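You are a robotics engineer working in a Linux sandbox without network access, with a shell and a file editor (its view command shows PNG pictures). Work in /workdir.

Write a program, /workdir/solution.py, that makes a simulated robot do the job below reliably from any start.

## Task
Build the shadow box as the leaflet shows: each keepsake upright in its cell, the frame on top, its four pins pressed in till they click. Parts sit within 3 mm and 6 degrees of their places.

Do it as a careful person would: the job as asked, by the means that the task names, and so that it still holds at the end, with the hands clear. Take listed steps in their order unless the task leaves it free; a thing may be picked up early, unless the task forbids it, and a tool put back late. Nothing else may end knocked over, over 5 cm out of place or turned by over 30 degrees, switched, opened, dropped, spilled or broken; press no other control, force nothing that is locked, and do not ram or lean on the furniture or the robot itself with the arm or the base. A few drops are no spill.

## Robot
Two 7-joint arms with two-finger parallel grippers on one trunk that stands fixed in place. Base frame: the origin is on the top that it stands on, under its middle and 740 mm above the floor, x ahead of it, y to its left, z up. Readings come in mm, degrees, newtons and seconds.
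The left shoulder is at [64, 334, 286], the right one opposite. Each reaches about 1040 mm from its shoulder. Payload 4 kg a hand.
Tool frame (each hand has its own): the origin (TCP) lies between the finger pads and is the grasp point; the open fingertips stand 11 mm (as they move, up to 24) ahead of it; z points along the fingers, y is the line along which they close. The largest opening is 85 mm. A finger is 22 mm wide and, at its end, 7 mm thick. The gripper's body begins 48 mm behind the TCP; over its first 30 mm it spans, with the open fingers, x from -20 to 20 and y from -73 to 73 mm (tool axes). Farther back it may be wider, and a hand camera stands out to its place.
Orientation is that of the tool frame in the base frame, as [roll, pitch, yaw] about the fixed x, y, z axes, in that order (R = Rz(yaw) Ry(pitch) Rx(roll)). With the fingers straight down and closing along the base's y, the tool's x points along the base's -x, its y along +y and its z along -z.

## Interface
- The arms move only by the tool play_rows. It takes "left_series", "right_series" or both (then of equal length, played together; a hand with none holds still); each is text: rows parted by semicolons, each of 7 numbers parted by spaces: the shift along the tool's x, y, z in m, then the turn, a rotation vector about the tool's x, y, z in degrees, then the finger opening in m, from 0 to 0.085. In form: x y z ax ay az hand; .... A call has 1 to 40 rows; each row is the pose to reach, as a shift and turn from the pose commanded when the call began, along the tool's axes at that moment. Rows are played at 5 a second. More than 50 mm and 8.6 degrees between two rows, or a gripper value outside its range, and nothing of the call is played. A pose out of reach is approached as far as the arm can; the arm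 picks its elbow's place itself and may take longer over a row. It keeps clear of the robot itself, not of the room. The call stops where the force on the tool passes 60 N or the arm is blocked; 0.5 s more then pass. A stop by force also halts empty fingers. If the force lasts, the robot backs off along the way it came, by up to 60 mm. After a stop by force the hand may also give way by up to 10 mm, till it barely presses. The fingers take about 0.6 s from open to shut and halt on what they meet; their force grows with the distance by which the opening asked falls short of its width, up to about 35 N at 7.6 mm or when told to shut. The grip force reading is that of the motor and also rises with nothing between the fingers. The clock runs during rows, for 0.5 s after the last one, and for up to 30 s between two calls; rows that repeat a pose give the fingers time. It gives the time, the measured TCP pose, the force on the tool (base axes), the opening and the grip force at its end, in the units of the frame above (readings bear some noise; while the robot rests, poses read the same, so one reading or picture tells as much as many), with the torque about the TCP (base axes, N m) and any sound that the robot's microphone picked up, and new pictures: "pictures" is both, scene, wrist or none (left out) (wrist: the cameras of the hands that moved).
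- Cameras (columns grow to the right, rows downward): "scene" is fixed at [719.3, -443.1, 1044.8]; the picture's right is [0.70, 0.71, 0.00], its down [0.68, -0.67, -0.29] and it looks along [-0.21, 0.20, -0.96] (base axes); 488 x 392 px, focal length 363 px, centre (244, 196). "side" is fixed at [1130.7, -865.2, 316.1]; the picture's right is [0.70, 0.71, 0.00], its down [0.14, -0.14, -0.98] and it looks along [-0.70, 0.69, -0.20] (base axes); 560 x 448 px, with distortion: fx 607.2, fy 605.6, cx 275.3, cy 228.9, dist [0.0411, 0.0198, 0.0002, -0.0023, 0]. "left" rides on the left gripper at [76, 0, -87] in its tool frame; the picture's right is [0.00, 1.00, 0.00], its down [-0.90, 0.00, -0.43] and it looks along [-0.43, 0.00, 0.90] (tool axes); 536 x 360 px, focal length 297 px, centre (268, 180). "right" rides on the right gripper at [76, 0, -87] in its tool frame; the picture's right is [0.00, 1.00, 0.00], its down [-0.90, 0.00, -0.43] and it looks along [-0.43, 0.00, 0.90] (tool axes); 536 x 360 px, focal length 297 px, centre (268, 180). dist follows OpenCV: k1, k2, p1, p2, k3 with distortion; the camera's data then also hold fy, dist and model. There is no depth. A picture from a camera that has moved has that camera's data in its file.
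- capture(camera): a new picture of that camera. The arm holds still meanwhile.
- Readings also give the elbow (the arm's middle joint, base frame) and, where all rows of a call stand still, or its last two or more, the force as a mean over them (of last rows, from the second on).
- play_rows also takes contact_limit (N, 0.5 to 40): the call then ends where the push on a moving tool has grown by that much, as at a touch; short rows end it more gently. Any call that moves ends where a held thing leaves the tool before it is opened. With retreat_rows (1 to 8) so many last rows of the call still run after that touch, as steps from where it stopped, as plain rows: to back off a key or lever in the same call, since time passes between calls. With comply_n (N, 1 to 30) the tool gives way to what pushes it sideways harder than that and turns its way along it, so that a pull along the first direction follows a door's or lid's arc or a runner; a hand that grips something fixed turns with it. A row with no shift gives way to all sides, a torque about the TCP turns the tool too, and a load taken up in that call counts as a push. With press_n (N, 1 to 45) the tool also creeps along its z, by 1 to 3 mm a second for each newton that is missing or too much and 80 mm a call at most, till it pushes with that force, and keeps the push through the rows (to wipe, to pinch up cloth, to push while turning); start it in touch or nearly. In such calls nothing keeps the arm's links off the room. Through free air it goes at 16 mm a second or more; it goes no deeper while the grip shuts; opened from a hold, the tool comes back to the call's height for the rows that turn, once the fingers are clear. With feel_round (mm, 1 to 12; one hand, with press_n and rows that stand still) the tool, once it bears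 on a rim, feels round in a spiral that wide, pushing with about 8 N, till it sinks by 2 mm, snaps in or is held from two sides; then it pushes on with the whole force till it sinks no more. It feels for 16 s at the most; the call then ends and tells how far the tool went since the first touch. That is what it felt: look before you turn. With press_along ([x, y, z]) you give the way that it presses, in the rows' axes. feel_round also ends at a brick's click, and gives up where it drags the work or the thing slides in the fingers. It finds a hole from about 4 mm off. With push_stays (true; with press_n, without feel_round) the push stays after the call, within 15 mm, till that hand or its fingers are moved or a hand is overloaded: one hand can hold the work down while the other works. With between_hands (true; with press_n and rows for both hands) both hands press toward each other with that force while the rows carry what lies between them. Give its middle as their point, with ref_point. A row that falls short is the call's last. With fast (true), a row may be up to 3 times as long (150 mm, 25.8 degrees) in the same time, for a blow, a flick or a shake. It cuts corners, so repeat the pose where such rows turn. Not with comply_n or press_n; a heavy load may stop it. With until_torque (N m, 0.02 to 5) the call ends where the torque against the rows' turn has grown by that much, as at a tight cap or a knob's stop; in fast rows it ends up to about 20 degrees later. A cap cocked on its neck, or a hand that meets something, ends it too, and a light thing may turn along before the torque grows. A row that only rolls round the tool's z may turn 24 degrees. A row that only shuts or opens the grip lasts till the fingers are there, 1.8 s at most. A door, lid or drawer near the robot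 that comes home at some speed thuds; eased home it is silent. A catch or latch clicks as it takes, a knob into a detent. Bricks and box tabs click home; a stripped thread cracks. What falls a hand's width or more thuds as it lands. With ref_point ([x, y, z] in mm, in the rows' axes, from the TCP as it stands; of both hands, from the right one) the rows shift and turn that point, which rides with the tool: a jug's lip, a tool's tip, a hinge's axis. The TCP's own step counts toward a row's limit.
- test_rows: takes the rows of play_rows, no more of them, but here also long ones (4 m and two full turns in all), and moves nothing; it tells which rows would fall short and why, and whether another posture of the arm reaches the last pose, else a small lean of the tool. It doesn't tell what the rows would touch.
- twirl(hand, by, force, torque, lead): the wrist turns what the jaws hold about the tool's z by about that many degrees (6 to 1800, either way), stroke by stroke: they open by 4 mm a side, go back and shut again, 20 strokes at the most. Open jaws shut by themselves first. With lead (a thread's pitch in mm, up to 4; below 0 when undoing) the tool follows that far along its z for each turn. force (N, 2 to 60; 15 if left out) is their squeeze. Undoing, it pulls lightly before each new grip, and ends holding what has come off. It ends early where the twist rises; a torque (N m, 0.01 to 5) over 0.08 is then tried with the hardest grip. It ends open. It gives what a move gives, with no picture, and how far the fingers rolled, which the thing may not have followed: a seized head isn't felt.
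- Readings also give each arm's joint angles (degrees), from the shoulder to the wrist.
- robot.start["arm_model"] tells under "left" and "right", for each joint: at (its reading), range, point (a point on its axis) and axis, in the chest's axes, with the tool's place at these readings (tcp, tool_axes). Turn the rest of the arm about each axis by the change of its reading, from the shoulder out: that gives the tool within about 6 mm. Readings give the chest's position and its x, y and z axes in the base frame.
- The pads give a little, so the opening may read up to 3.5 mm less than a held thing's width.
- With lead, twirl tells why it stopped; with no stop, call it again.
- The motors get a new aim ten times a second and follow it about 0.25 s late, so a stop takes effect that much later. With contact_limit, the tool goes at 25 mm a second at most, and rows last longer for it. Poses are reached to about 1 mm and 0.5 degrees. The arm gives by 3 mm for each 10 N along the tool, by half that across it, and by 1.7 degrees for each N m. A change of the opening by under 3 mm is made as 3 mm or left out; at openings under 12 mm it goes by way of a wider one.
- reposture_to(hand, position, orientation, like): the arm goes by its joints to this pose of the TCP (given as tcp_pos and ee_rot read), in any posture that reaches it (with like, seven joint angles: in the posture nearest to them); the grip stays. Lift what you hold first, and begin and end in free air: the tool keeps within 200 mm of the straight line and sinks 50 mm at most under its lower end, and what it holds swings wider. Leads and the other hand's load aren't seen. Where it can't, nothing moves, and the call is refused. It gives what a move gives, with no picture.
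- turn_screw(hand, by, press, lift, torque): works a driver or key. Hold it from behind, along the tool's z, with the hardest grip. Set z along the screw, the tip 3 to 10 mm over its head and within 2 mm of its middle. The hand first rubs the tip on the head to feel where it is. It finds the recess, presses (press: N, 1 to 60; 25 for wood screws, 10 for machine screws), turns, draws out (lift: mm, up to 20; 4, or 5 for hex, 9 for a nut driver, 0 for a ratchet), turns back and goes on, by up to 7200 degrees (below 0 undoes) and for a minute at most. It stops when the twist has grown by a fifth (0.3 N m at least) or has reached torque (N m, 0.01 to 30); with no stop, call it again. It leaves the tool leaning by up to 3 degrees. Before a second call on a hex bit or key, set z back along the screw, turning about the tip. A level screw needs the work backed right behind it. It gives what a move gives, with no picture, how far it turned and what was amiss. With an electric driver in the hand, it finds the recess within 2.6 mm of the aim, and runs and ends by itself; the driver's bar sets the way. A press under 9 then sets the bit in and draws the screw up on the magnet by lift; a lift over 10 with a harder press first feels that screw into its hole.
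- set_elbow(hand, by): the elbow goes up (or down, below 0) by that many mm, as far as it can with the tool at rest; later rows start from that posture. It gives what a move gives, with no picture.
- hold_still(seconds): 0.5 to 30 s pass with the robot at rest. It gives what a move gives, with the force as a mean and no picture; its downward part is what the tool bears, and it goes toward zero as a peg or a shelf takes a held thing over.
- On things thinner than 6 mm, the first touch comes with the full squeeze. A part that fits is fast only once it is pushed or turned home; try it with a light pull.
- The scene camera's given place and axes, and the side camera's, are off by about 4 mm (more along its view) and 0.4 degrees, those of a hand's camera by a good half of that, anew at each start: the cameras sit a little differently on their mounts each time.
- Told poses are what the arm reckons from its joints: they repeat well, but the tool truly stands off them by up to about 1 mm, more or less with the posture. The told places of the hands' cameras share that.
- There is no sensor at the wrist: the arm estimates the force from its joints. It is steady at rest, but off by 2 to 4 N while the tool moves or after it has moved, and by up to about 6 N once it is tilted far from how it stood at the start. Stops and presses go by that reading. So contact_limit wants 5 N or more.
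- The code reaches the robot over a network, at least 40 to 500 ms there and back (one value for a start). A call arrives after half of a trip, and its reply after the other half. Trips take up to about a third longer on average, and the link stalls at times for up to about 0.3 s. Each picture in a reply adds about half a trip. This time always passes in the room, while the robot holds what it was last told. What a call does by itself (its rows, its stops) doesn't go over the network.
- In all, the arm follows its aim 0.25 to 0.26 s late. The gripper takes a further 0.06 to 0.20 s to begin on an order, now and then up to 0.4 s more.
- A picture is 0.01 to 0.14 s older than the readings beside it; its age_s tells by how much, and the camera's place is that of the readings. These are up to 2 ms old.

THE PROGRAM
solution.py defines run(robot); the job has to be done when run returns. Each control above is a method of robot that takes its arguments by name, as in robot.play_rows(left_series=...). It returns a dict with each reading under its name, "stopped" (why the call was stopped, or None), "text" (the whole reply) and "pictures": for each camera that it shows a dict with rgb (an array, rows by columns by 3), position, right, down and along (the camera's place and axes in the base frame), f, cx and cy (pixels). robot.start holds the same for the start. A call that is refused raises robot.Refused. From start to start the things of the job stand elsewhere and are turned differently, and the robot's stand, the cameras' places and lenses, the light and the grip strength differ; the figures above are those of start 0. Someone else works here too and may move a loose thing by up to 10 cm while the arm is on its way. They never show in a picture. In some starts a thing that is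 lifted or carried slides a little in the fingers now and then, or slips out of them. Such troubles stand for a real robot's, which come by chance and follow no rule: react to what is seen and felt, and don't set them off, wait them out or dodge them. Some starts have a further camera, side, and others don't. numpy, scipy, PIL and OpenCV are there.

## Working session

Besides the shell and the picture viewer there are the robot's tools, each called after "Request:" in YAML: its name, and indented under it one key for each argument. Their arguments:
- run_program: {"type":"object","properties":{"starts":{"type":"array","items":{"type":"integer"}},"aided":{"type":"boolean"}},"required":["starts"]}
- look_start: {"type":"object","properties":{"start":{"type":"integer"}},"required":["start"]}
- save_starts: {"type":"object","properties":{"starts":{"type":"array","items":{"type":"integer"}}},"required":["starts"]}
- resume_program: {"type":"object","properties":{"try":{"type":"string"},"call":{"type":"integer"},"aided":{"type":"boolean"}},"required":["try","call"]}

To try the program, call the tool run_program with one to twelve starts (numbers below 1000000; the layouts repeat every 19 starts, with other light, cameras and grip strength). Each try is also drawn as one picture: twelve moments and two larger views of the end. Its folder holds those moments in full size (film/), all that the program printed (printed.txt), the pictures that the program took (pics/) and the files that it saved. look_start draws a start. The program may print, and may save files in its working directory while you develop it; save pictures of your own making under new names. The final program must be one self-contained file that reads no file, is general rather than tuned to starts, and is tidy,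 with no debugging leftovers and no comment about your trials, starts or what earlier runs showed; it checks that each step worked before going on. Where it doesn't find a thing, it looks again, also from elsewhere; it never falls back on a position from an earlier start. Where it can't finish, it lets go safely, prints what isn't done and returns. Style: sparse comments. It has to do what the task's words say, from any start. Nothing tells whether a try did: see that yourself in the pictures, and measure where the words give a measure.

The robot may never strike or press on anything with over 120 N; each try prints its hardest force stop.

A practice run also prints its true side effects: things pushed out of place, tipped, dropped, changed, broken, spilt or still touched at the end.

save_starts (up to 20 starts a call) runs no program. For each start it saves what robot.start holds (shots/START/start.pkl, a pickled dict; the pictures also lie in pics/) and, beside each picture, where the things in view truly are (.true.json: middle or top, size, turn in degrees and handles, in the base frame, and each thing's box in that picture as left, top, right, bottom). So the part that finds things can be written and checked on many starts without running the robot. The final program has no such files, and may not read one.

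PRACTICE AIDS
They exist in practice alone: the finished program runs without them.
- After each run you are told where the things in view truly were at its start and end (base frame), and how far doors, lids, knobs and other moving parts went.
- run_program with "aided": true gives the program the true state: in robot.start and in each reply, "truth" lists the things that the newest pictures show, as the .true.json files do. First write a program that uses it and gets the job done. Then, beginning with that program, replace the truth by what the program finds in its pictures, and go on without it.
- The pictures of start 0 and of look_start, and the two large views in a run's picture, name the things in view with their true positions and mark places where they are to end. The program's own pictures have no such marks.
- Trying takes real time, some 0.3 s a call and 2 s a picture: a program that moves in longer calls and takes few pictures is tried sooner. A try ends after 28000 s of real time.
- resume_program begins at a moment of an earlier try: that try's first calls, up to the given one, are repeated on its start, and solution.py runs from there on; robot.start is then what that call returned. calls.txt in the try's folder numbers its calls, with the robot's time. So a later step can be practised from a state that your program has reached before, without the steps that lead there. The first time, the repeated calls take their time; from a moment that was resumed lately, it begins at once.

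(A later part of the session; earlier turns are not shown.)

```bash
cd /workdir && sed -n 108,135p runs/065_start81/log.txt | cut -c1-220; echo; sed -n 128,138p runs/065_start81/trace.txt | cut -c1-260; echo; sed -n 148,160p runs/065_start82/trace.txt | cut -c1-260; grep -n "cp 1[34]" runs/065_start82/log.txt; sed -n 160,170p runs/065_start81/calls.txt | cut -c1-400
```

```text
    cp 14 call 155
STEP the lighthouse 285.80
  located [ 248.3 -204.1    8.8   -2.4    0.5] 0.82
  plan left 0.80 0.00 19
    #32 see_tile l call 162
  seen [ 247.9 -204.     9.9   -3.     0.3] 0.88
SETBACK the lighthouse it slipped out of the fingers 
   recover at [ 247.6 -212.4   35.3] err [ 0. -0.  0. -0.  0. -0.] F [ 0.9  1.3 -1. ] w 17.20 stopped in row 3 (left hand): the held thing left the tool; the comman ['heard: crack']
STEP the lighthouse 315.20
  located None 0
    #33 look_at_case/look_at r call 173
  case moved [ 0.01  0.17  0.5  -0.02] 1.00 170.00 [0.05 0.06 0.04]
  located [ 311.1 -213.8    9.    -2.9    0. ] 0.09
    #34 locate/scan r call 176
board [ 249.1 -173.2    7.9    0.2    0. ] 0.84 117.08
  located [ 246.9 -203.8    8.4   -2.8    1.3] 0.51
  plan left 1.14 0.25 19
    #35 see_tile l call 183
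  seen [ 247.9 -210.4    1.2   -4.     7.4] 0.77
   gripped at [ 247.5 -208.1   37.4] err [-0.1 -0.4 -0.7 -0.  -0.3 -0.2] F [-1.5  0.4 -0.8] w 17.20  
SETBACK the lighthouse it was not gripped 
   recover at [ 247.5 -208.1   37.4] err [-0.1 -0.4 -0.7 -0.  -0.3 -0.2] F [-1.5  0.4 -0.8] w 17.20  
STEP the lighthouse 359.80
  located None 0
    #36 look_at_case/look_at r call 195
  case moved [-0.01  0.03 -0.24  0.  ] 1.00 170.00 [0.05 0.06 0.04]
  located [ 311.3 -213.9    9.    -2.8    0. ] 0.09
    #37 locate/scan r call 198

158 298.8 right at [ 229.7 -680.4  350.5] rot [179.9, -0.1, -70.0] q [-61.5  10.5   3.4  86.7  -0.5  82.7  -5. ] F [ 0.4 -0.7  0.8] w 16.1 []
159 301.7 left at [330.7 -78.8 330. ] rot [-180.0, 0.0, -60.1] q [55.5 24.9 -1.5 70.2  0.6 84.9  3.2] F [ 0.6 -0.3  0.3] w 85.1 []
161 304.2 left at [ 248.2 -211.4   68.5] rot [-179.6, -0.2, -92.4] q [65.9 49.4 -9.3 76.8  9.1 54.2 15.2] F [-0.3  0.3  0.4] w 70.4 []
163 305.6 left at [ 247.3 -211.5   57.2] rot [179.9, -0.4, -92.9] q [65.5 50.4 -9.7 77.3  9.  52.7 15.8] F [ 0.4 -0.7 -0.4] w 31.2 []
164 308.2 left at [ 247.6 -212.4   35.4] rot [179.9, -0.4, -92.9] q [65.6 52.4 -9.4 77.8  9.4 50.2 15.5] F [ 1.   1.4 -1. ] w 31.2 []
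165 309.6 left at [ 247.6 -212.3   35.2] rot [179.9, -0.4, -92.9] q [65.6 52.4 -9.4 77.8  9.4 50.2 15.5] F [ 0.9  1.4 -1. ] w 21.1 []
166 311.3 left at [ 247.6 -212.4   35.3] rot [179.9, -0.4, -92.9] q [65.6 52.4 -9.4 77.8  9.4 50.2 15.5] F [ 0.9  1.3 -1. ] w 17.2 ['heard: crack', 'stopped in row 3 (left hand): the held thing left the tool; the commanded pose is now the measured one']
167 312.7 left at [ 247.5 -212.4   35.2] rot [179.9, -0.4, -92.9] q [65.6 52.4 -9.4 77.8  9.4 50.2 15.5] F [ 1.   1.5 -0.9] w 22.4 []
168 315.2 left at [ 247.1 -212.7   79.9] rot [179.9, -0.5, -92.9] q [ 65.3  48.7 -10.1  76.2   8.9  55.5  15.8] F [-0.6 -0.5 -1.7] w 22.4 []
169 317.9 left at [330.7 -79.6 331. ] rot [179.9, -0.4, -59.9] q [53.7 24.9 -4.4 70.2  1.7 84.6  2.1] F [ 0.6 -0.7 -0.1] w 22.4 []
170 320.5 left at [330.1 230.5 380. ] rot [179.8, -0.3, -0.1] q [ 24.   -3.9   3.8  96.8   0.1  86.8 -20.2] F [-0.2  0.  -1.8] w 22.4 []

182 326.9 right at [ 529.7 -191.5   42.8] rot [-179.7, -20.2, -89.5] q [  43.9   50.7   27.9   89.7   -3.4   51.2 -111. ] F [-1.3  0.3 -0.7] w 15.9 []
183 329.0 right at [ 530.  -191.1   80.7] rot [-179.6, -20.1, -89.5] q [  44.5   47.1   28.9   88.7   -2.4   55.5 -110.5] F [-0.8 -1.2 -0.7] w 15.9 []
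186 336.4 right at [ 297.2 -209.8   69.4] rot [-179.8, -10.0, -93.3] q [  56.8   26.7   27.5  133.8   -7.9   28.  -117.4] F [-0.6  0.4  0.5] w 70.5 []
188 337.7 right at [ 298.3 -209.5   58.9] rot [-179.9, -10.0, -93.3] q [  55.5   28.6   26.2  134.    -9.1   25.9 -116.3] F [0.2 0.3 0.8] w 31.3 []
189 339.5 right at [ 298.3 -209.8   36.9] rot [-179.9, -10.0, -93.3] q [  53.1   32.3   23.4  134.8  -11.5   21.2 -114.8] F [-0.9 -0.7 -0.6] w 31.3 []
190 341.0 right at [ 298.4 -209.8   36.8] rot [-179.9, -10.0, -93.3] q [  53.    32.4   23.4  134.9  -11.5   21.2 -114.7] F [-0.9 -0.7 -0.6] w 21.2 []
191 342.9 right at [ 298.5 -209.8   36.8] rot [-179.9, -10.0, -93.3] q [  53.1   32.4   23.4  134.9  -11.5   21.2 -114.7] F [-0.9 -0.7 -0.6] w 17.7 ['heard: crack', 'stopped in row 3 (right hand): the held thing left the tool; the commanded pose is now the mea
192 343.8 right at [ 298.5 -209.8   36.8] rot [-179.9, -10.0, -93.3] q [  53.1   32.4   23.4  134.9  -11.5   21.2 -114.7] F [-0.9 -0.7 -0.7] w 17.7 []
193 345.4 right at [ 298.7 -209.4   52.9] rot [-179.8, -9.9, -93.3] q [  55.    29.6   25.7  134.3  -10.    24.6 -115.7] F [-1.2 -0.1  0.2] w 17.7 []
194 347.9 right at [ 497.7 -146.4   82.5] rot [-169.4, -19.7, -92.1] q [  58.5   44.1   34.6   99.2   -1.5   44.2 -120.9] F [-0.8 -0.1 -1.5] w 17.7 []
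196 349.4 right at [ 492.8 -144.7   77.7] rot [-161.0, -25.5, -97.6] q [  68.6   49.    41.8  101.1    1.5   42.  -131.7] F [-1.4  0.   0.2] w 17.7 []
197 355.0 right at [ 494.3 -146.3   59.6] rot [-172.5, -16.5, -93.6] q [  53.1   45.    29.9   98.8   -4.1   43.3 -120. ] F [-1.8 -0.4 -0.3] w 17.7 []
198 356.3 right at [ 494.4 -146.    52.8] rot [-172.4, -16.6, -93.6] q [  53.    45.8   29.7   99.    -4.3   42.4 -120. ] F [-0.5 -0.5 -0.6] w 17.7 []
127:    cp 14 call 183
143:    cp 13 call 202
160 301.8 s test_rows
161 304.2 s play_rows
162 304.4 s capture
163 305.6 s play_rows
164 308.2 s play_rows
165 309.6 s play_rows
166 311.3 s play_rows
167 312.7 s play_rows
168 315.2 s play_rows
169 317.9 s play_rows
170 320.5 s reposture_to
```

```bash
cd /workdir && cat src/e_bench.py
```

```text
# ---------------------------------------------------------------- the bench

STATIONS = [("right", READY["right"], 85), ("right", READY["right"], 0),
            ("right", shift(560, -180, 330) @ pointing(180, 20), 85),
            ("right", shift(750, -180, 330) @ pointing(180, 20), 85),
            ("left", shift(260, -60, 310) @ pointing(90, 20), 85),
            ("left", shift(260, 100, 330) @ pointing(90, 20), 85)]
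Box = namedtuple("Box", "top x y")


def around(T, by):
    return T[0, 3] - by, T[0, 3] + by, T[1, 3] - by, T[1, 3] + by


def covers(box, point):
    return (np.abs(apply(inv(box.top), point)[:2]) < (box.x, box.y)).all()


class Bench:
    """The two arms, what they have seen, and where the case stands."""

    def __init__(self, robot):
        self.robot = robot
        self.left, self.right = Arm(robot, "left"), Arm(robot, "right")
        self.working = self.right
        self.posts = np.array([self.left.chain.points[0, :2], self.right.chain.points[0, :2], (0, 0)])
        self.views = {}
        self.case = self.board = self.source = None
        self.top, self.height, self.carry = CASE, RIM, 92.
        self.pinned, self.loose = [], []
        self.planned, self.failed, self.false = [], [], []

    def use(self, arm):
        """Only one arm is over the bench at a time, and it begins untwisted."""
        if arm is not self.working:
            self.rest()
            self.working.reposture(PARKED[self.working.side])
            self.working = arm
            arm.reposture(READY[arm.side])
        elif abs(arm.q[2]) > 60:
            log('  reposture', arm.side, arm.q)
            self.rest()
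            arm.reposture(READY[arm.side])

    # ---- room to move

    def boxes(self):
        """The board, its bar, the case and the frame's rails: the middle of the top, half length and half width."""
        rails = [Box(at_height(self.case, self.height) @ shift(x, y), width / 2, height / 2)
                 for x, y, width, height in (FRAME.rails if self.top is FRAME else ())]
        return [Box(self.board, 125, 142), Box(self.board @ shift(0, 122.5, BAR_TOP - BOARD_TOP), 100, 12),
                Box(self.case, 99, 87)] + rails

    def level(self, point):
        return max([0] + [box.top[2, 3] for box in self.boxes() if covers(box, point)])

    def clash(self, T, opening, others=()):
        """How deep the open fingers would reach into what stands about."""
        corners = apply(T, finger_corners(opening))
        depth = 0.
        for top, x, y in chain(self.boxes(), others):
            p = apply(inv(top), corners)
            depth = max(depth, np.min([x + 1 - np.abs(p[:, 0]), y + 1 - np.abs(p[:, 1]), -p[:, 2]], 0).max())
        return depth

    def effort(self, arm, T):
        """Strain, and nearness of the hand to the robot's posts, the bench, what borders it and the pins that are in."""
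        guards = apply(T, GUARD[:, :3])
        gaps = norm(guards[:, None, :2] - self.posts, axis=2) - GUARD[:, 3:] - 52
        gap = (gaps + np.maximum(guards[:, 2:] - 380, 0)).min()
        centres, radii = guards[:len(HAND)], HAND[:, 3]
        low = 50 - (centres[:, 2] - radii).min()
        back = (centres[:, 1] + radii - 0.5 * centres[:, 2])[centres[:, 0] + radii > 240].max(initial=0)
        beyond = (centres[:, 0] + radii - 850)[centres[:, 2] - radii < 220].max(initial=0)
        heads = min([30] + [(norm(centres - apply(self.case, (*HOLES[k], 20)), axis=1) - radii).min() for k in self.pinned])
        if gap < 0 or low > 25 or heads < 16:
            return np.inf
        return arm.chain.strain(T) + max(0, 20 - gap) / 6 + max(0, low) / 4 + back / 10 + beyond / 20 + (30 - heads) / 6

    def transfers(self, T, takes, ends, extra=lambda tool: 0):
        """Options for a thing at T: the cheapest takes (cost, arm, grasp), each with its cheapest ends (cost, pose)."""
        options, takes = [], sorted((take for take in takes if take[0] < np.inf), key=lambda take: take[0])
        for cost, arm, grasp in chain(*([take for take in takes if take[1] is arm][:8] for arm in (self.right, self.left))):
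            tools = [P @ grasp.pose for _, P in ends]
            costs = [cost + end[0] + self.effort(arm, tool) + extra(tool) for end, tool in zip(ends, tools)]
            options += [(costs[k], arm, grasp, [T @ grasp.pose, tools[k]]) for k in np.argsort(costs)[:4]]
        return options

    def choose(self, options):
        """Of options (cost, arm, grasp, goals), the cheapest that the robot can reach; what has failed costs more."""
        def price(option):
            return option[0] + 3 * sum(norm(between(T, goal)) < 14 for T, goal in product(self.failed, option[3]))

        options = sorted((option for option in options if option[0] < np.inf), key=price)
        self.planned = options[0][3][:1] if options else []
        for arm in dict.fromkeys(option[1] for option in options):
            self.use(arm)
            best, least = None, np.inf
            for option in [option for option in options if option[1] is arm][:40]:
                grasp, goals = option[2:]
                cost = price(option) + (arm.detour(goals, self.carry, grasp.width + 8) if price(option) < least else 0)
                if cost < least:
                    best, least = (grasp, goals), cost
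            if best:
                log('  plan', arm.side, least, best[0].cost, best[0].width)
                self.planned = best[1][:2]
                return best
        raise Setback("it is out of reach")

    # ---- looking

    def scan(self, order=range(len(STATIONS))):
        """Fresh views of the bench, from one place after another."""
        for k in order:
            side, station, opening = STATIONS[k]
            arm = getattr(self, side)
            self.use(arm)
            arm.travel(station, self.carry + 60, exactly=False)
            arm.grip(opening)
            self.views[k] = arm.look()
            if k == 0 and self.board is not None:
                self.find_board([self.views[k]])
            yield self.views[k]

    def hidden(self, point, eye):
        return any(self.level(p) > p[2] for p in point + np.arange(3, 45, 3)[:, None] * unit(eye - point))

    def vantage(self, arm, point, distance, yaws, lean, row):
        """A pose with a clear sight of the point, swung about it as far as the arm's reach asks."""
        x, y = unit(point[:2] - arm.chain.points[0, :2])
        best, least = None, np.inf
        for swing in (0, -8, 8, -16, 16, -24, 24, -32, 32):
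            for yaw in yaws if abs(swing) / 10 < least else ():
                T = arm.camera_on(point, distance, turn(-y * swing, x * swing) @ pointing(yaw, lean), row)
                cost = self.effort(arm, T) + abs(swing) / 10 + norm(between(arm.aim, T)[3:]) / 200
                cost += self.clash(raised(T, -14), 85) if T[2, 3] < 90 else 0
                if cost < least and cost + 2 * (hidden := self.hidden(point, apply(T, arm.mount[:3, 3]))) < least:
                    best, least = T, cost + 2 * hidden
        if best is None:
            raise Setback("its place cannot be looked at")
        return best

    def look_at(self, point, distance, yaws=range(0, 360, 30), lean=20, row=130, opening=85):
        arm = self.working
        arm.travel(self.vantage(arm, point, distance, yaws, lean, row), self.carry, opening, exactly=False)
        return arm.look()

    def mask(self, view, point, behind=True):
        """Hides the bar and the case in a view of a point beside them; if asked, also where they stand behind it."""
        for top, x, y in self.boxes()[1:3]:
            p, eye = apply(inv(top), [point, view.pose[:3, 3]])[:, :2]
            outside = np.abs(p) > (x, y)
            if outside.any() and (behind or not (outside & (eye * np.sign(p) > (x, y))).any()):
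                view.hide(apply(top, prism(rectangle(2 * x, 2 * y), 10 - top[2, 3], 0)), margin=1)

    def bare_spots(self, view, radius):
        """A few places on the board with so much bare wood round them, or as much as there is."""
        grid = area_grid((-125, 125, -142, 110), 2.)
        points = apply(self.board, lifted(grid.reshape(-1, 2), 0))
        colours, seen = view.colours(points)
        bare = (alike(colours, np.median(colours[seen], 0), 1.3) > 0.5) & seen
        room = 2 * distance_transform_edt(np.pad(bare.reshape(grid.shape[:2]), 1))[1:-1, 1:-1].ravel()
        spots = []
        for point in sorted(points[room >= min(radius, room.max() - 2)], key=lambda p: -p[0] - 0.3 * p[1]):
            if len(spots) < 4 and all(norm(point - spot) > 40 for spot in spots):
                spots.append(point)
        return spots

    def find_case(self):
        for _ in self.scan():
            if len(self.views) >= 4:
                views = list(self.views.values())
                fits = [Fit(CASE, views, guess, [9, 9, 1, .05, .05, 4])
                        for guess in search(CASE, views, BENCH, RIM, 3., range(-45, 135, 2), 5)]
                best = max(fits, key=lambda f: f.count)
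                log('case', info(best.pose), best.share)
                if best.share > 0.4:
                    self.case = levelled(best.pose, RIM)
                    return
        raise Setback("it is not to be seen")

    def find_board(self, views):
        guesses = search(BOARD, views, BENCH, BOARD_TOP, 3., range(-44, 45, 2))
        best = max((Fit(BOARD, views, guess, [9, 9, .1, .05, .05, 4]) for guess in guesses), key=lambda f: f.count)
        log('board', info(best.pose), best.share, best.count)
        if best.share > 0.5 or self.board is None:
            self.board = levelled(best.pose, BOARD_TOP)

    def calibrate(self, arm):
        self.use(arm)
        ahead = 180 + arm.chain.bearing(self.case @ DOWN)
        self.look_at_case(260, [ahead])
        views = [self.look_at(self.case[:3, 3], distance, [ahead + yaw], lean, 140)
                 for yaw, lean, distance in ((0, 10, 240), (80, 0, 220), (-80, 0, 220), (20, -15, 200))]
        case = levelled(calibrate(arm, CASE, views, levelled(self.case, RIM)), RIM)
        fits = [Fit(CASE, [view], case, [2, 2, 1, .05, .05, 1], (4, 2)) for view in views]
        log('calibrated', info(case), between(np.eye(4), arm.correction), [(round(float(f.share), 2), round(apart(f.pose, case), 2)) for f in fits])
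        if any(fit.share < 0.6 or apart(fit.pose, case) > 1.5 for fit in fits):
            arm.correction = np.eye(4)
            raise Setback("the views of the case do not agree")
        self.case, arm.gain = case, arm.gain * CASE.balance(views, case)

    def see_case(self, view, within=0):
        """Follows the case in this view, or searches for it within that many mm. False if too little of it shows."""
        for k in self.pinned:
            view.hide(apply(self.case, prism(disc(8, *HOLES[k]), 10, 36)))
        fit = Fit(self.top, [view], levelled(self.case, self.height), [3, 3, 0.7, .05, .05, 2])
        if within and fit.share < 0.8:
            yaws = yaw_of(self.case) + np.arange(-60, 61, 2)
            for guess in search(self.top, [view], around(self.case, within), self.height, 2., yaws, 3):
                other = Fit(self.top, [view], guess, [5, 5, 0.7, .05, .05, 3])
                fit = other if other.count > 1.15 * fit.count else fit
        log('  case moved', between(self.case, raised(fit.pose, RIM - self.height))[[0, 1, 2, 5]], fit.share, fit.count, fit.doubt[[0, 1, 5]])
        if fit.share < 0.7 or fit.count < (80 if within else 25) or fit.doubt[:2].max() > 0.5:
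            return False
        self.case = raised(fit.pose, RIM - self.height)
        return True

    def regain_case(self, view, hidden=lambda view: None):
        """Finds the case anew in wider views than this one."""
        for distance, swing in ((270, 0), (340, 0), (400, 0), (340, 50), (340, -50)):
            yaw = yaw_of(view.tool @ DOWN) + swing
            wide = self.look_at(self.case[:3, 3], distance, [yaw, yaw - 60, yaw + 60], 15, 110, None)
            hidden(wide)
            if self.see_case(wide, 240):
                return
        raise Setback("the case is not to be seen")

    def look_at_case(self, distance, yaws=range(0, 360, 30)):
        view = self.look_at(self.case[:3, 3], distance, yaws, 15, 140)
        if not self.see_case(view):
            self.regain_case(view)
            view = self.look_at(self.case[:3, 3], distance, yaws, 15, 140)
        return view

    # ---- handling

    def take(self, goal, width, play, squeeze=9., bulky=False, least=None):
        """Down round a thing of this width, with so much play, and up with it; on a brittle one the fingers shut in two steps."""
        arm = self.working
        arm.move(raised(goal, 22), width + play, stride=6)
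        if not arm.move(goal, stride=4, contact_limit=8):
            st(arm, 'in the way')
            if norm(between(arm.at, goal)) > 4:
                raise Setback("something is in the way of the fingers")
        if squeeze < 3:
            arm.grip(width + 2)
        found = arm.grip(width - squeeze)
        st(arm, 'gripped')
        if not (arm.holds() and (least or max(width - 4.5, width / 2)) < found < width + 2):
            raise Setback("it was not gripped")
        self.source, gripped, arm.bulky = arm.aim, arm.at, bulky
        if not (arm.rise(arm.aim[2, 3] + 16, 4) and arm.holds()):
            raise Setback("it did not come up")
        return gripped

    def hover(self, place, held=np.eye(4), part=None, check=None):
        """Brings a held part to a place in the case's axes, sees both at once, and tells its pose in the hand."""
        def hide_part(view):
            for body in part.bodies if part else ():
                view.hide(apply(view.tool @ held, body))

        arm, steady = self.working, False
        for _ in range(5):
            before, goal = self.case, self.case @ place @ inv(held)
            arm.travel(goal, self.carry if apart(goal, arm.aim) > 70 else 0)
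            view = arm.look()
            if part:
                fit = part.in_hand(view, held)
                log('  in hand', between(view.tool @ held, fit.pose), fit.share, fit.count, arm.width)
                if fit.share < 0.4:
                    raise Setback("it does not sit in the fingers as it should")
                held = inv(view.tool) @ fit.pose
            hide_part(view)
            if not ((check and check(view)) or self.see_case(view) or steady):
                self.regain_case(view, hide_part)
                steady = norm(between(before, self.case)) < 2
            elif norm(between(before, self.case)) < 4:
                return held
        raise Setback("the case does not stay in sight")

    def release(self, opening):
        arm = self.working
        arm.grip(opening)
        self.source, arm.bulky = None, False
        arm.rise(max(arm.aim[2, 3] + 25, 80), 6)

    def lay(self, goal):
        arm = self.working
        arm.travel(raised(goal, 14), self.carry)
        arm.move(goal, stride=2, contact_limit=6)
        st(arm, 'laid')
        self.release(arm.width + 8)

    def recover(self):
        """Puts back what is still held, clears the hand and forgets where the loose things were."""
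        arm = self.working
        st(arm, 'recover')
        self.views, self.loose = {}, []
        self.failed, self.planned = self.failed + self.planned[:1 if self.source is None else 2], []
        if self.source is not None and arm.holds():
            if apart(arm.aim, self.source) > 5:
                arm.travel(raised(self.source, 16), self.carry)
            arm.move(self.source, stride=2, contact_limit=6)
        self.release(max(arm.width + 5, arm.opening))

    def rest(self):
        self.working.travel(READY[self.working.side], self.carry + 60, exactly=False)
```

```bash
cd /workdir && sed -n 1,235p src/d_parts.py
```

```text
# ---------------------------------------------------------------- the kit

RIM = 36.
FLOOR = 6.
HOLES = rectangle(186, 162)
GROOVE_X, GROOVE_Y = 29.5, 25.5
LONG, SHORT, RACK_TOP = 181, 157, 30.
BENCH = (40, 960, -460, 160)
WALL = 32.
BOARD_TOP, BAR_TOP = 8., 31.
CELLS = [shift(x, y, FLOOR + 2.5 - RIM) for y in (51, 0, -51) for x in (-59, 0, 59)]
GLARE = np.float32([0, 25, 55])[:, None, None]
SHADE = np.float32([0.33, 0.31, 0.275])
Grasp = namedtuple("Grasp", "pose width cost")


class Part:
    """The tone falls across the outline, going outward; blocks hide what lies behind them.

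    Between the fingers, the pose may be off by about give, or as far as one of the slides.
    """
    contrast, blocks, give, slides = 14., [], None, []

    def edge(self, deep, inner, outer):
        return self.tone(inner) - self.tone(outer)

    def in_hand(self, view, held):
        def centred(fit):
            return abs((inv(view.tool) @ fit.pose @ inv(held))[1, 3]) < 4

        fit = Fit(self, [view], view.tool @ held, self.give)
        if not centred(fit):
            fit = Fit(self, [view], view.tool @ held, np.divide(self.give, 4), (3, 2, 2))
        for slide in self.slides if fit.share < 0.75 else ():
            other = Fit(self, [view], view.tool @ slide @ held, self.give)
            fit = other if other.count > 1.15 * fit.count and centred(other) else fit
        return fit


class Painted(Part):
    contrast, colour, probes = 10., None, []

    def tone(self, rgb):
        return 60 * alike(rgb, self.colour, 1.3)

    def edge(self, deep, inner, outer):
        return norm(inner - outer, axis=-1) * np.minimum(1, 1.5 * alike(deep, self.colour, 1.5))

    def likeness(self, views, T):
        """How well the part's colours lie where this pose puts them, with or without glare on them."""
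        scores = []
        for view, (paint, points) in product(views, self.probes):
            colours, seen = view.colours(apply(T, points))
            if seen.mean() > 0.3:
                scores.append(alike(colours[seen], np.add(paint, GLARE), 1.5).mean(1))
        return np.mean(scores, 0).max() if scores else 0.


class Case(Part):
    """Origin in the middle of the rim's top."""
    rim = np.vstack([edges_of(rectangle(198, 174), 0, 4, 1, 3), edges_of(rectangle(174, 150), 0, 4, -1, 3)])
    holes = np.vstack([edges_of(disc(2.25, x, y, 12), 0, 9, -1) for x, y in HOLES])
    colour, floor = (198, 163, 110), (160, 133, 93)

    def outline(self, eye, reach):
        rim = self.rim[~facing(self.rim, eye) | (eye[2] > 1e3)]
        return np.vstack([rim, self.holes]) if reach < 4 else rim

    def tone(self, rgb):
        return rgb @ np.float32([1, 0, -0.35])

    def balance(self, views, T):
        """Factors on red, green and blue that give the rim its true colour."""
        points = apply(T, edges_of(rectangle(189, 165), 0, 4, 1, 12)[:, :3])
        colours = np.vstack([colours[seen] for colours, seen in (view.colours(points) for view in views)])
        return np.float32(self.colour / np.median(colours, 0))


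class Divider(Part):
    """Origin in the middle of the top edge; shows is how much of its height can be seen."""
    give = [3, .7, .1, .1, .05, .4]

    def __init__(self, length, shows=26.):
        self.bodies = [np.vstack([prism(rectangle(length, 3), -shows, -2.5), lifted(rectangle(length - 5, 3), 0)])]

    def outline(self, eye, reach):
        return silhouette(self.bodies[0], eye, 4)

    def tone(self, rgb):
        return -np.minimum(rgb[..., 1], 120)

    def in_hand(self, view, held):
        fits = [Fit(self, [view], view.tool @ held @ shift(x), self.give) for x in (0, -6, 6, -12, 12)]
        return max(fits, key=lambda f: f.count * f.share)


class Rack(Part):
    """The four dividers as they come, side by side."""
    tone = Divider.tone

    def outline(self, eye, reach):
        return np.vstack([edges_of(rectangle(150, 7, 0, y), 0, 4) for y in (-49.5, -16.5, 16.5, 49.5)])


def standing_dividers(view, box):
    """Length and pose of each divider whose face shows in a slanted view."""
    strip, found, lines = Divider(140, 18), [], []
    for guess in search(strip, [view], box, RACK_TOP, 1.5, range(-90, 90, 2), 40):
        if any(abs(between(T, guess)[1]) < 7 and apart(T, guess) < 100 for T in lines):
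            continue
        lines.append(guess)
        fit = max((Fit(strip, [view], guess @ shift(y=y), [1, 10, .1, .1, .1, 3]) for y in (-6, 0, 6)),
                  key=lambda f: f.count)
        s = np.arange(-160, 160, 0.5)
        green = sample(view.rgb[..., 1], view.project(apply(fit.pose, np.c_[s, 0 * s, 0 * s - 5]))[None])[0]
        dark = np.uint8(green < np.median(green[np.abs(s) < 60]) + 25)
        runs = label(cv2.morphologyEx(dark[None], cv2.MORPH_CLOSE, np.ones((1, 21)))[0])[0]
        span = s[(runs == runs[len(s) // 2]) & (runs > 0)]
        for length in (LONG, SHORT):
            if fit.share > 0.6 and abs(len(span) / 2 - length) < 8:
                whole = Fit(Divider(length, 18), [view], fit.pose @ shift(span.mean()), [3, 2, .1, .1, .1, 1], (4, 2, 2))
                if whole.share > 0.7 and all(apart(whole.pose, T) > 10 for _, T in found):
                    found.append((length, whole.pose))
    return found


class Tile(Painted):
    """Origin in the middle of the plate's top, y toward the top of the keepsake.

    Each hold gives the way the jaws close (0 along x, 90 along y), the grip's middle in x and y,
    the keepsake's width there and the fingertips' height over the plate. The first is the firmest.
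    Squeeze is how far under that width the jaws are sent; it is small for brittle keepsakes.
    """
    bodies = [prism(rectangle(54, 46), -2.5, 0)]
    give, heel = [2, 2, 1.5, 3, 3, 3], 0.
    slides = [shift(x, 0, 18 + z) @ turn(y=a) @ shift(z=-18) for x, z, a in product((0, -5, 5), (0, 5), (0, -12, 12))]

    def __init__(self, name, colour, height, holds, shape, faces, squeeze=9.):
        self.name, self.colour, self.squeeze = name, colour, squeeze
        self.grasps = []
        for (rank, (way, x, y, width, tip)), flip, lean in product(enumerate(holds), (0, 180), range(-40, 41, 10)):
            over = max(tip, 1 + 8 * abs(np.sin(np.radians(lean))))
            G = (shift(x, y, over) @ pointing(90 + way + flip) @ shift(self.heel * np.sign(lean))
                 @ turn(y=lean) @ shift(z=-fingertip(width)))
            self.grasps.append(Grasp(G, width, rank + (lean / 20) ** 2))
        self.blocks = [prism(np.array(shape, float), 0, height)]
        self.probes = [(paint, lifted(inside(polygon), z)) for paint, z, polygon in faces]

    def outline(self, eye, reach):
        return silhouette(self.bodies[0], eye)

    def likest(self, views, poses):
        """The likeness and the pose that suits the keepsake's colours best, allowing for a small shift."""
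        def likeness(T):
            return max(self.likeness(views, T @ shift(x, y)) for x, y in np.vstack([(0, 0), disc(1.7, sides=6)]))

        return max(((likeness(T), T) for T in poses), key=lambda way: way[0])

    def both_ways(self, T):
        return [T, T @ turn(z=180)]

    def nearest(self, T, other):
        """Of the poses that look the same as T, the one nearest to the other."""
        return T

    def match(self, views, guess, slack):
        fit = Fit(self, views, guess, slack)
        fit.likeness, fit.pose = self.likest(views, self.both_ways(fit.pose))
        fit.score = fit.likeness * min(fit.share, fit.count / (30 * len(views)))
        return fit

    def spot(self, view, box, levels, size, slack):
        """Matches in the box, starting from level poses at the given heights."""
        guesses = [T for z in levels for T in search(self, [view], box, z, size, range(0, 180, 6), 2)]
        return [self.match([view], T @ turn(z=a), slack) for T in guesses for a in (0, 90)]

    def in_cell(self, view, cell):
        """Likeness and pose of the tile, flat on the cell's floor or leaning on one of its walls."""
        sides = [(turn(z=90 * k), 27 if k % 2 else 23) for k in range(4)]
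        strips = [apply(cell @ R, [(x, y - half, 0) for x, y in product((-19, -16, -13, 13, 16, 19), (2.5, 3.5, 4.5))])
                  for R, half in sides]
        colours = np.array([np.median(view.colours(strip)[0], 0) for strip in strips]) / SHADE
        bare = alike(colours, CASE.floor) - alike(colours, self.colour)
        R, half = sides[bare.argmax()]
        poses = [cell @ R @ shift(0, half + 1.5, 2 * half * np.sin(np.radians(a)) - 2.5) @ turn(a) @ shift(0, -half, 2.5) @ inv(R)
                 for a in (26, 34)] if bare.max() > 0.2 else [cell]
        likeness, T = self.likest([view], [way for T in poses for way in self.both_ways(T)])
        return likeness * (np.median(colours.sum(1)) < 2.2 * sum(self.colour)), T


class Spool(Tile):
    """It has no top, its wood looks much like the board, and the grip has to take in both of its thin flanges."""
    heel = 6.5

    def match(self, views, guess, slack):
        fit = super().match(views, guess, slack)
        fit.score **= 2
        return fit

    def nearest(self, T, other):
        return min(self.both_ways(T), key=lambda way: norm(between(other, way)[3:]))


def fouling(cell, tool, opening):
    """How far the tool, in the case's axes, must rise for its fingers to clear the walls round the cell."""
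    corners = apply(tool, finger_corners(opening))
    over_wall = corners[(np.abs(corners[:, :2] - cell[:2, 3]) > [27.2, 23.2]).any(1)]
    tops = np.where((np.abs(over_wall[:, :2]) > [86, 74]).any(1), 0, WALL - RIM)
    return max(0, (tops - over_wall[:, 2]).max() + 0.5)


def entry(cell, toward, height, tilt):
    """A tile with one corner dipped, shifted toward the cell's outer corner and so high over the dividers."""
    x, y = np.where(cell[:2, 3] < 0, -1, 1)
    corner = shift(27 * x, 23 * y, -2.5)
    return (at_height(cell, WALL - RIM + 2.5 + height) @ shift(x * toward, y * toward)
            @ corner @ turn(-y * tilt, x * tilt) @ inv(corner))


class Board(Part):
    """The board that the tiles come on, with the bar for the pins; origin in the middle of its top."""
    body = prism(rectangle(250, 284), -BOARD_TOP, 0)
    tone = Case.tone

    def outline(self, eye, reach):
        return silhouette(self.body, eye, 6)


class Frame(Painted):
    """Origin in the middle of the top face. Under the rails, a lip of 3 mm fits into the case."""
    colour, give = (88, 50, 33), [2, 2, 1, 2, 2, 1]
    rails = [(0, 79, 198, 16), (0, -79, 198, 16), (91, 0, 16, 174), (-91, 0, 16, 174)]
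    bodies = [prism(rectangle(width, height, x, y), -12, 0) for x, y, width, height in rails]
```

```bash
cd /workdir && sed -n 235,414p src/d_parts.py; cat src/b_arm.py
```

```text
    bodies = [prism(rectangle(width, height, x, y), -12, 0) for x, y, width, height in rails]
    holes = np.vstack([edges_of(disc(2.65, x, y, 12), 0, 9, -1) for x, y in HOLES])

    def __init__(self):
        self.grasps = [Grasp(turn(z=90 * k) @ shift(0, 91 if k % 2 else 79, -8) @ turn(z=flip) @ shift(-12)
                             @ pointing(0, 18) @ shift(z=-fingertip(16)), 16, k % 2)
                       for k, flip in product(range(4), (0, 180))]
        self.probes = [(self.colour, side) for side in np.array_split(edges_of(rectangle(183, 159), 0, 4)[:, :3], 8)]

    def outline(self, eye, reach):
        edges = silhouette(np.vstack(self.bodies), eye, 4)
        return np.vstack([edges, self.holes]) if reach < 4 else edges

    def match(self, view, guess, slack):
        """Level, unless a tilt suits the picture clearly better."""
        level = Fit(self, [view], levelled(guess, guess[2, 3]), np.multiply(slack, [1, 1, 1, .1, .1, 1]))
        fit = max(level, Fit(self, [view], guess, slack), key=lambda f: f.count * (1.1 if f is level else 1))
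        fit.score = fit.share * self.likeness([view], fit.pose) * min(1, fit.count / 80)
        return fit

    def near(self, view, guess):
        """The best match round a guess; the case's edges lie close beside the frame's."""
        fits = [self.match(view, guess @ shift(x, y), [3, 3, 2, 1.5, 1.5, 2]) for x, y in [(0, 0), *disc(5, sides=8)]]
        return max(fits, key=lambda f: f.score)

    def spot(self, view, box, levels):
        guesses = [T for z in levels for T in search(self, [view], box, z, 3., range(0, 180, 2))]
        return max((self.match(view, T, [6, 6, 3, 1, 1, 4]) for T in guesses), key=lambda f: f.score)


class Hole(Painted):
    """One of the frame's holes."""
    colour = Frame.colour

    def outline(self, eye, reach):
        return edges_of(disc(2.65), 0, 9, -1)


def lathed(*rings):
    return np.vstack([lifted(disc(radius, sides=20), z) for radius, z in rings])


class Pin(Part):
    """Origin under the middle of the head, z toward its dome. Of a standing pin only the head shows."""
    contrast, give = 5., [.7, .4, .5, 1, 2, .1]
    slides = [shift(0.8 * s, 0, 18 + 0.6 * s) @ turn(y=a) @ shift(z=-18) for s, a in product((0, -4, 4), (0, -12, 12))]
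    head = lathed((6.5, 0), (6.5, 9.5), (5.2, 11), (2.5, 12))
    shaft = lathed((1.9, 0), (1.9, -16), (1.3, -18), (0.5, -19))

    def __init__(self, standing):
        self.standing = standing
        self.bodies = [self.head] if standing else [self.head, self.shaft]

    def outline(self, eye, reach):
        head = silhouette(self.head, eye, 1.5)
        if self.standing:
            return head
        return np.vstack([beside(head, self.shaft, eye), beside(silhouette(self.shaft, eye, 0.8), self.head, eye)])

    def tone(self, rgb):
        return np.minimum(0.55 * rgb[..., 1] - rgb[..., 2], 18)

    def overlap(self, view, brass, T):
        """How well the pin at this pose covers the brass that shows round it."""
        drawn, near = np.zeros((2, *brass.shape), np.uint8)
        for body in self.bodies:
            cv2.fillConvexPoly(drawn, np.int32(16 * cv2.convexHull(np.float32(view.project(apply(T, body))))), 1, shift=4)
        cv2.fillConvexPoly(near, view.hull(T[:3, 3] + prism(disc(20), -6, 6)), 1)
        return (drawn & brass).sum() / max(((drawn & view.free) | (near & brass)).sum(), 1)


def heading_of(pin):
    return np.degrees(np.arctan2(-pin[1, 2], -pin[0, 2]))


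def lying(point, heading):
    """Pose of a pin with the middle of its head at the point and its tip toward the heading; x is up."""
    return flat(*point, heading) @ turn(y=-90) @ shift(z=-5.5)


def upended(point):
    return shift(*point) @ turn(180) @ shift(z=-5.5)


def pin_grasp(pin, place, lean, width, cost):
    """The fingertips just over a place on the ground, where the pin has this pose."""
    tips = raised(place, 0.4 + 8 * abs(np.sin(np.radians(lean))))
    return Grasp(inv(pin) @ tips @ pointing(0, lean) @ shift(z=-fingertip(width)), width, cost)


def grasps_round(pin, leans):
    return [pin_grasp(pin, turn(z=yaw), lean, 13, abs(lean) / 15) for yaw, lean in product(range(0, 360, 30), leans)]


def grasps_to_insert():
    """Of a lying pin, leaning toward its tip."""
    return [pin_grasp(lying((0, 0, 6.5), 0), shift(along), -22, 13, abs(along) / 3) for along in (0, -2, 2, 4)]


def grasps_to_shift(yaws):
    """Of a lying pin, at these yaws to it and square to it. A pin taken askew turns as the fingers shut."""
    pin, grasps = lying((0, 0, 6.5), 0), []
    for yaw, quarter in product([0, 25, -25, *yaws], range(0, 360, 90)):
        span = apply(turn(z=-yaw - quarter) @ pin, np.vstack(LYING.bodies))[:, 1]
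        width, askew = np.ptp(span), min(3, abs(wrap(yaw, 90)) / 8)
        for aside, lean in product((0, 3, -3, 6, -6) + (8, -8) * int(width < 24), range(-30, 31, 10)):
            place = turn(z=yaw + quarter) @ shift(aside, span.min() + width / 2)
            grasps.append(pin_grasp(pin, place, lean, width, (width - 13) / 6 + askew + abs(aside) / 4 + abs(lean) / 10))
    return grasps


def on_leaflet(point):
    return point[0] > 330 and point[1] > 70


def brass_in(view):
    brass = np.uint8(LYING.tone(view.rgb * view.gain) > 6)
    return cv2.morphologyEx(brass, cv2.MORPH_CLOSE, np.ones((3, 3))) & view.free


def pins_in(view, box, level):
    """Fits of the pins that show in the box, the best first; level gives the height of what is under a point."""
    brass = brass_in(view)
    depth = cv2.distanceTransform(brass, cv2.DIST_L2, 5)
    blobs, count = label(brass)
    found = []
    for row, column in maximum_position(cv2.GaussianBlur(depth, (0, 0), 1.5), blobs, range(1, count + 1)):
        uv = np.array([column, row])
        low, high = view.point_at(uv, level(view.point_at(uv, 12)) + 6.5), view.point_at(uv, BAR_TOP + 6)
        radius = depth[row, column] * apply(inv(view.pose), low)[2] / view.f
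        if not (2.8 < radius < 11 and box[0] < low[0] < box[1] and box[2] < low[1] < box[3]) or on_leaflet(low):
            continue
        guess = max((lying(low, heading) for heading in range(0, 360, 15)), key=lambda T: LYING.overlap(view, brass, T))
        ways, fits = [("lying", LYING, guess), ("upended", LYING, upended(low))], []
        if abs(level(high) - BAR_TOP) < 1:
            ways.append(("standing", STANDING, shift(*high[:2], BAR_TOP)))
        for stance, pin, T in ways:
            fit = Fit(pin, [view], T, [.3, 3, 3, 10, 1, .1] if stance == "lying" else [3, 3, .3, .1, .1, .1], (4, 3, 2, 2))
            fit.stance, fit.part = stance, pin
            fit.score = pin.overlap(view, brass, fit.pose) - 0.06 * (stance == "upended")
            fits.append(fit)
        found.append(max(fits, key=lambda f: f.score))
    return sorted((fit for fit in found if fit.score > 0.4), key=lambda f: -f.score)


def star_point(k):
    a = np.radians(90 + 72 * k + np.array([-25, 0, 25]))
    return np.c_[np.cos(a), np.sin(a)] * [[8], [15], [8]]


WHITE, RED, BLACK = (185, 172, 158), (135, 32, 28), (22, 19, 17)
TILES = [
    Tile("lighthouse", (34, 48, 90), 19.5, [(0, 0, -8, 19, 1), (90, 0, -0.3, 39.5, 4)], [(-9.5, -20), (9.5, -20), (7.7, 10), (0, 19.5), (-7.7, 10)],
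         [(WHITE, 18.5, rectangle(8, 6, 0, -16.5)), (RED, 18, rectangle(8, 6, 0, -9.5)),
          (WHITE, 17.3, rectangle(8, 6, 0, -2.4)), (RED, 16.7, rectangle(8, 6, 0, 5)),
          (BLACK, 14, rectangle(5, 6, 0, 13))], squeeze=2.2),
    Tile("star", (84, 51, 94), 15.5, [(0, 0, 3, 28.5, 7), (90, 0, 1.4, 27.1, 7)], [star_point(k)[1] for k in range(5)],
         [((205, 160, 40), 15.5, star_point(k)) for k in range(5)], squeeze=2.2),
    Tile("boat", (31, 79, 72), 16.5, [(0, 0, -6, 25.6, 8), (90, -1.5, 0.4, 33.3, 8)], [(-9, -16.3), (9, -16.3), (12.8, -8), (-2.8, 17), (-12.8, -8)],
         [(WHITE, 16.5, [(-10, -8), (11, -8), (-2.8, 17)]), ((58, 35, 23), 16.5, rectangle(18, 8, 0, -12))]),
    Tile("compass", (31, 29, 26), 14.5, [(0, 0, 0, 26, 6), (90, 0, 2.5, 31, 3.5)], np.vstack([disc(13), rectangle(6, 5, 0, 15.5)]),
         [((205, 192, 165), 14.5, rectangle(4, 9, -6, 0)), ((205, 192, 165), 14.5, rectangle(4, 9, 6, 0)),
          ((150, 28, 24), 14.5, [(-2.8, 0.3), (2.8, 0.3), (0, 8)]), ((105, 63, 7), 10, rectangle(5, 5, 0, 15.7)),
          ((32, 40, 62), 14.5, [(2.8, -0.3), (-2.8, -0.3), (0, -8)])]),
    Tile("heart", (195, 103, 116), 16.5, [(0, 0, 3, 26, 8), (90, 0, -1, 26, 8)],
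         [(0, -14), (13, 2), (12, 9), (7, 12), (-7, 12), (-12, 9), (-13, 2)],
         [((165, 42, 38), 16.5, polygon) for polygon in (disc(3, 9, 8), disc(3, -9, 8), [(0, -14), (4, -8), (-4, -8)])]),
    Tile("bottle", (161, 122, 29), 18.5, [(0, 0, -4, 18, 1), (90, 0, -0.5, 39, 4)], [(-9, -20), (9, -20), (9, 4), (4.3, 19), (-4.3, 19), (-9, 4)],
         [((42, 76, 46), 17, rectangle(10, 20, 0, -8)), ((131, 88, 47), 13, rectangle(6, 4.5, 0, 16.5)),
          ((42, 76, 46), 17, rectangle(10, 5, 0, -16))]),
    Tile("house", (42, 73, 30), 17.5, [(0, 0, 1, 26, 8), (90, 0, 0.3, 30.7, 8)], [(-10, -15), (10, -15), (13, 3), (0, 15.7), (-13, 3)],
         [(RED, 17.5, [(-13, 3), (13, 3), (0, 15.7)]), (WHITE, 17.5, rectangle(20, 7, 0, -0.5)),
          ((40, 56, 106), 17.5, rectangle(5.5, 11, 0, -9.5))]),
    Tile("photo", (142, 59, 21), 15.5, [(90, 0, 0, 24, 7), (0, 0, 0, 38, 7)], rectangle(38, 24),
         [((50, 78, 40), 15.5, rectangle(34, 4, 0, -8.7)), ((85, 112, 140), 15.5, rectangle(18, 4.5, 7, 8)),
          ((58, 60, 66), 15.5, rectangle(22, 5, 0, -4.5))]),
    Spool("spool", (190, 172, 158), 21.5, [(0, 0, 0, 24, 1), (90, 0, 0, 24, 1)], disc(12),
          [((205, 172, 123), 21.5, disc(4.5, x, y)) for x, y in disc(7, sides=4)], squeeze=2.2),
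]
CASE, BOARD, RACK, FRAME, HOLE, LYING, STANDING = Case(), Board(), Rack(), Frame(), Hole(), Pin(False), Pin(True)


# ---------------------------------------------------------------- arms

WRIST = 309.5
HAND = np.array([[70, 0, -100, 34], [-30, 0, -100, 26], [0, 0, -80, 40], [0, 0, -140, 45], [0, 0, -220, 46], [0, 0, -WRIST, 56]])
GUARD = np.vstack([HAND, [[0, 30, -40, 45], [0, -30, -40, 45], [0, 0, -100, 55], [0, 0, -220, 55]]])
LUG = [(-54, y, -83) for y in (-24, -12, 0, 12, 24)]
PARKED = {"left": shift(330, 230, 380) @ pointing(180), "right": shift(230, -680, 350) @ pointing(110)}
READY = {"left": shift(330, -80, 330) @ pointing(120), "right": shift(330, -180, 330) @ pointing(180, 20)}
ALOFT = 190.


class Chain:
    """Kinematics of one arm, from the model that the robot gives at the start."""

    def __init__(self, start, side):
        model = start["arm_model"][side]
        chest = pose(start["chest position"], np.array(start["chest axes"]).T)
        self.zero = np.array(model["at"])
        self.low, self.high = np.array(model["range"]).T
        self.points = apply(chest, model["point"])
        self.axes = unit(np.array(model["axis"]) @ chest[:3, :3].T)
        self.tool = chest @ pose(model["tcp"], np.array(model["tool_axes"]).T)

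    def forward(self, q):
        turns = Rotation.from_rotvec(self.axes * np.radians(q - self.zero)[:, None]).as_matrix()
        T, points, axes = np.eye(4), [], []
        for point, axis, R in zip(self.points, self.axes, turns):
            points.append(apply(T, point))
            axes.append(T[:3, :3] @ axis)
            T = T @ pose(point - R @ point, R)
        return T @ self.tool, np.array(points), np.array(axes)

    def bearing(self, T):
        wrist = apply(T, (0, 0, -WRIST)) - self.points[0]
        return np.degrees(np.arctan2(wrist[1], wrist[0]))

    def inverse(self, T, swivel=0.):
        """Joint angles with the elbow up and the third joint at swivel, or None."""
        if not 240 < norm(apply(T, (0, 0, -WRIST)) - self.points[1]) < 734:
            return None
        q = np.array([self.bearing(T) * self.axes[0, 2], 30, swivel, 90, 0, 60, 0])
        q[6] = between(self.forward(q)[0], T)[5]
        free = [0, 1, 3, 4, 5, 6]
        for _ in range(40):
            here, points, axes = self.forward(q)
            error = np.r_[(T - here)[:3, 3] / 300, Rotation.from_matrix((T @ inv(here))[:3, :3]).as_rotvec()]
            if np.abs(error).max() < 2e-3:
                return wrap(q)
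            J = np.c_[np.cross(axes, here[:3, 3] - points) / 300, axes].T[:, free]
            d = np.linalg.solve(J.T @ J + 1e-4 * np.eye(6), J.T @ error)
            q[free] += np.degrees(d) * min(1, 0.5 / np.abs(d).max())
        return None

    def strain(self, T):
        """0 for an easy pose, more near a joint's end or a singular wrist, inf out of reach."""
        q = self.inverse(T)
        if q is None or not (14 < q[3] < 141 and 2 < q[5] < 112 and abs(q[4]) < 110 and abs(q[6]) < 168):
            return np.inf
        return (max(0, q[3] - 130) + max(0, 35 - q[3]) / 2 + max(0, 20 - q[5])
                + max(0, abs(q[6]) - 150) / 2 + max(0, abs(q[4]) - 45) / 5) / 10


class Arm:
    def __init__(self, robot, side):
        self.robot, self.side = robot, side
        self.chain = Chain(robot.start, side)
        self.read(robot.start)
        self.aim = self.at
        self.opening, self.bulky = min(85., self.width), False
        self.mount = inv(self.at) @ camera_pose(robot.start["pictures"][side])
        self.correction = np.eye(4)
        self.gain = np.ones(3, np.float32)

    def read(self, reply):
        side = self.side
        self.reply = reply
        axes = Rotation.from_euler("xyz", reply[side + "_ee_rot"], degrees=True).as_matrix()
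        self.at = pose(reply[side + "_tcp_pos"], axes)
        self.width = reply[side + "_grip_width"]
        self.force = np.array(reply[side + "_force"])
        self.moment = np.array(reply[side + "_moment"])
        self.q = np.array(reply[side + "_joint angles"])
        self.elbow = np.array(reply[side + "_elbow"])

    def rows(self, way):
        return {self.side + "_series": "; ".join(
            " ".join(f"{v:.6f}" for v in [*between(self.aim, T) / [1e3, 1e3, 1e3, 1, 1, 1], opening / 1e3])
            for T, opening in way)}

    def play(self, poses, opening=None, **options):
        """One row for each pose. True if the last one was reached."""
        self.opening = self.opening if opening is None else float(np.clip(opening, 0, 85))
        alarms = 0
        while poses:
            part, poses = poses[:40], poses[40:]
            self.read(self.robot.play_rows(**self.rows([(T, self.opening) for T in part]), **options))
            stopped = self.reply["stopped"] or ""
            row = int((re.findall(r"row (\d+)", stopped) or [len(part)])[0])
            if "left the tool" in stopped:
                self.aim, alarms = self.at, alarms + 1
                if not self.holds() or alarms > 3:
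                    raise Setback("it slipped out of the fingers")
                poses = self.line(part[row - 1]) + part[row:] + poses
            elif "on the row's line" in stopped:
                A, B = ([self.aim] + part)[row - 1:row + 1]
                way = between(A, B)
                self.aim = A @ step(way * (between(A, self.at)[:3] @ way[:3]) / max(way[:3] @ way[:3], 1e-3))
                return False
            elif stopped or "out of reach" in self.reply["text"]:
                self.aim = self.at
                return False
            else:
                self.aim = part[-1]
        return True

    def holds(self):
        return self.width > self.opening + 0.55

    def bumped(self):
        stopped = self.reply["stopped"]
        return bool(stopped) and "robot's body" not in stopped

    def line(self, goal, start=None, stride=30., swing=7.):
        start = self.aim if start is None else start
        d = between(start, goal)
        n = max(1, int(np.ceil(max(norm(d[:3]) / stride, norm(d[3:]) / swing))))
        return [start @ step(d * k / n) for k in range(1, n + 1)]

    def move(self, goal, opening=None, stride=30., **options):
        return self.play(self.line(goal, stride=stride), opening, **options)

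    def through(self, goals, stride, swing, **options):
        way = []
        for goal in goals:
            way += self.line(goal, way[-1] if way else None, stride, swing)
        return self.play(way, **options)

    def grip(self, opening):
        self.play([self.aim] * 3, opening)
        return self.width

    def route(self, goal, height, start=None, q=None):
        """Up, across and down, turning the way that keeps the last joint in its range.

        A bulky load is kept level; otherwise the wrist takes the shortest way.
        """
        start, q = (self.aim, self.q) if start is None else (start, q)
        A, B = (at_height(T, max(height, T[2, 3])) for T in (start, goal))
        target = self.chain.inverse(goal)
        yaws = [yaw_of(T @ DOWN) for T in (A, B)]
        leans = [between(pointing(yaw), T) if self.bulky else between(np.eye(4), T @ inv(pointing(yaw)))
                 for T, yaw in zip((A, B), yaws)]
        spin = wrap(yaws[1] - yaws[0])
        if target is not None and abs(target[6]) < 170:
            sense = self.chain.axes[0, 2]
            expected = sense * (target[[0, 4, 6]].sum() - q[[0, 4, 6]].sum() + 0.7 * q[2])
            spin += 360 * round((expected - spin) / 360)
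        n = int(np.ceil(max(1, norm((B - A)[:3, 3]) / 38, (abs(spin) + norm((leans[1] - leans[0])[3:])) / 8)))
        across = []
        for t in np.arange(1, n + 1) / n:
            lean, upright = turn(*(leans[0] * (1 - t) + leans[1] * t)[3:]), pointing(yaws[0] + spin * t)
            across.append(shift(*(A * (1 - t) + B * t)[:3, 3]) @ (upright @ lean if self.bulky else lean @ upright))
        up = self.line(A, start) if A[2, 3] > start[2, 3] + 1 else []
        return up + across + (self.line(goal, B) if B[2, 3] > goal[2, 3] + 1 else [])

    def rise(self, z, stride=30.):
        """Straight up or, where that is out of reach, slanting homeward."""
        if self.aim[2, 3] < z - 1 and not self.move(at_height(self.aim, z), stride=stride) and not self.bumped():
            home = (READY[self.side] - self.aim)[:3, 3]
            self.move(shift(*(home * (z - self.aim[2, 3]) / home[2])) @ self.aim, stride=stride)
        return self.aim[2, 3] > z - 3

    def lift_elbow(self):
        shoulder = self.chain.points[1]
        axis = unit(apply(self.at, (0, 0, -WRIST)) - shoulder)
        out = self.elbow - shoulder - axis * (axis @ (self.elbow - shoulder))
        if norm(out) * norm(axis[:2]) - out[2] > 22:
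            log('  elbow', self.side, self.q)
            self.read(self.robot.set_elbow(hand=self.side, by=300))

    def travel(self, goal, height=0., opening=None, exactly=True):
        """By rows where they get there, else by the joints, high over the bench.

        The rows go in stages, as the elbow sinks while the hand turns.
        """
        def arrives(way):
            for first in range(0, len(way), 12):
                stage = self.line(way[first], stride=40, swing=8.3) + way[first + 1:first + 12]
                reached = self.play(stage, opening)
                if self.bumped() or norm(between(self.aim, stage[-1])) > 20:
                    return False
                self.lift_elbow()
            return reached or not exactly or self.move(goal)

        there = arrives(self.route(goal, height))
        if not there and not self.bumped() and self.rise(ALOFT):
            log('  by the joints', self.side, self.q)
            high = at_height(goal, max(goal[2, 3], ALOFT))
            vias = (shift(*(t * (READY[self.side] - high)[:3, 3])) @ high for t in (0, 0.3, 0.6, 1))
            self.reposture(next((T for T in vias if self.chain.strain(T) < np.inf), READY[self.side]))
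            there = arrives(self.route(goal, max(height, goal[2, 3] + 20)))
        if not there:
            raise Setback(self.reply["stopped"] or f"the {self.side} hand did not get where it was sent")
        self.aim = self.aim @ step(0.25 * between(self.aim, self.at))

    def detour(self, goals, height, opening):
        """Asks the robot about the way to these poses: 0 if it is free, 2 if it takes another posture, else inf."""
        way, start, q = [], self.aim, self.q
        for goal in goals:
            way += self.route(goal, height, start, q)[-2::-4][::-1] + [goal]
            start, q = goal, self.chain.inverse(goal)
        text = self.robot.test_rows(**self.rows([(T, opening) for T in way[:40]]))["text"]
        log('  test_rows', text[:200]) if "every row is in reach" not in text else None
        if "every row is in reach" in text:
            return 0
        return 2 if "another posture" in text and "would meet" not in text else np.inf

    def reposture(self, goal):
        q = self.chain.inverse(goal)
        angles = Rotation.from_matrix(goal[:3, :3]).as_euler("xyz", degrees=True)
        self.read(self.robot.reposture_to(hand=self.side, position=goal[:3, 3].tolist(),
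                                          orientation=angles.tolist(), like=q.tolist()))
        self.aim = self.at if self.reply["stopped"] else goal

    def look(self):
        picture = self.robot.capture(camera=self.side)["pictures"][self.side]
        return View(picture, self)

    def camera_on(self, point, distance, axes, row=130):
        """Tool pose with these axes that shows the point in the given row of the picture."""
        seen = apply(self.mount, unit(np.array([0, (row - 180) / 297, 1])) * distance)
        return shift(*(np.asarray(point) - apply(axes, seen))) @ axes
```

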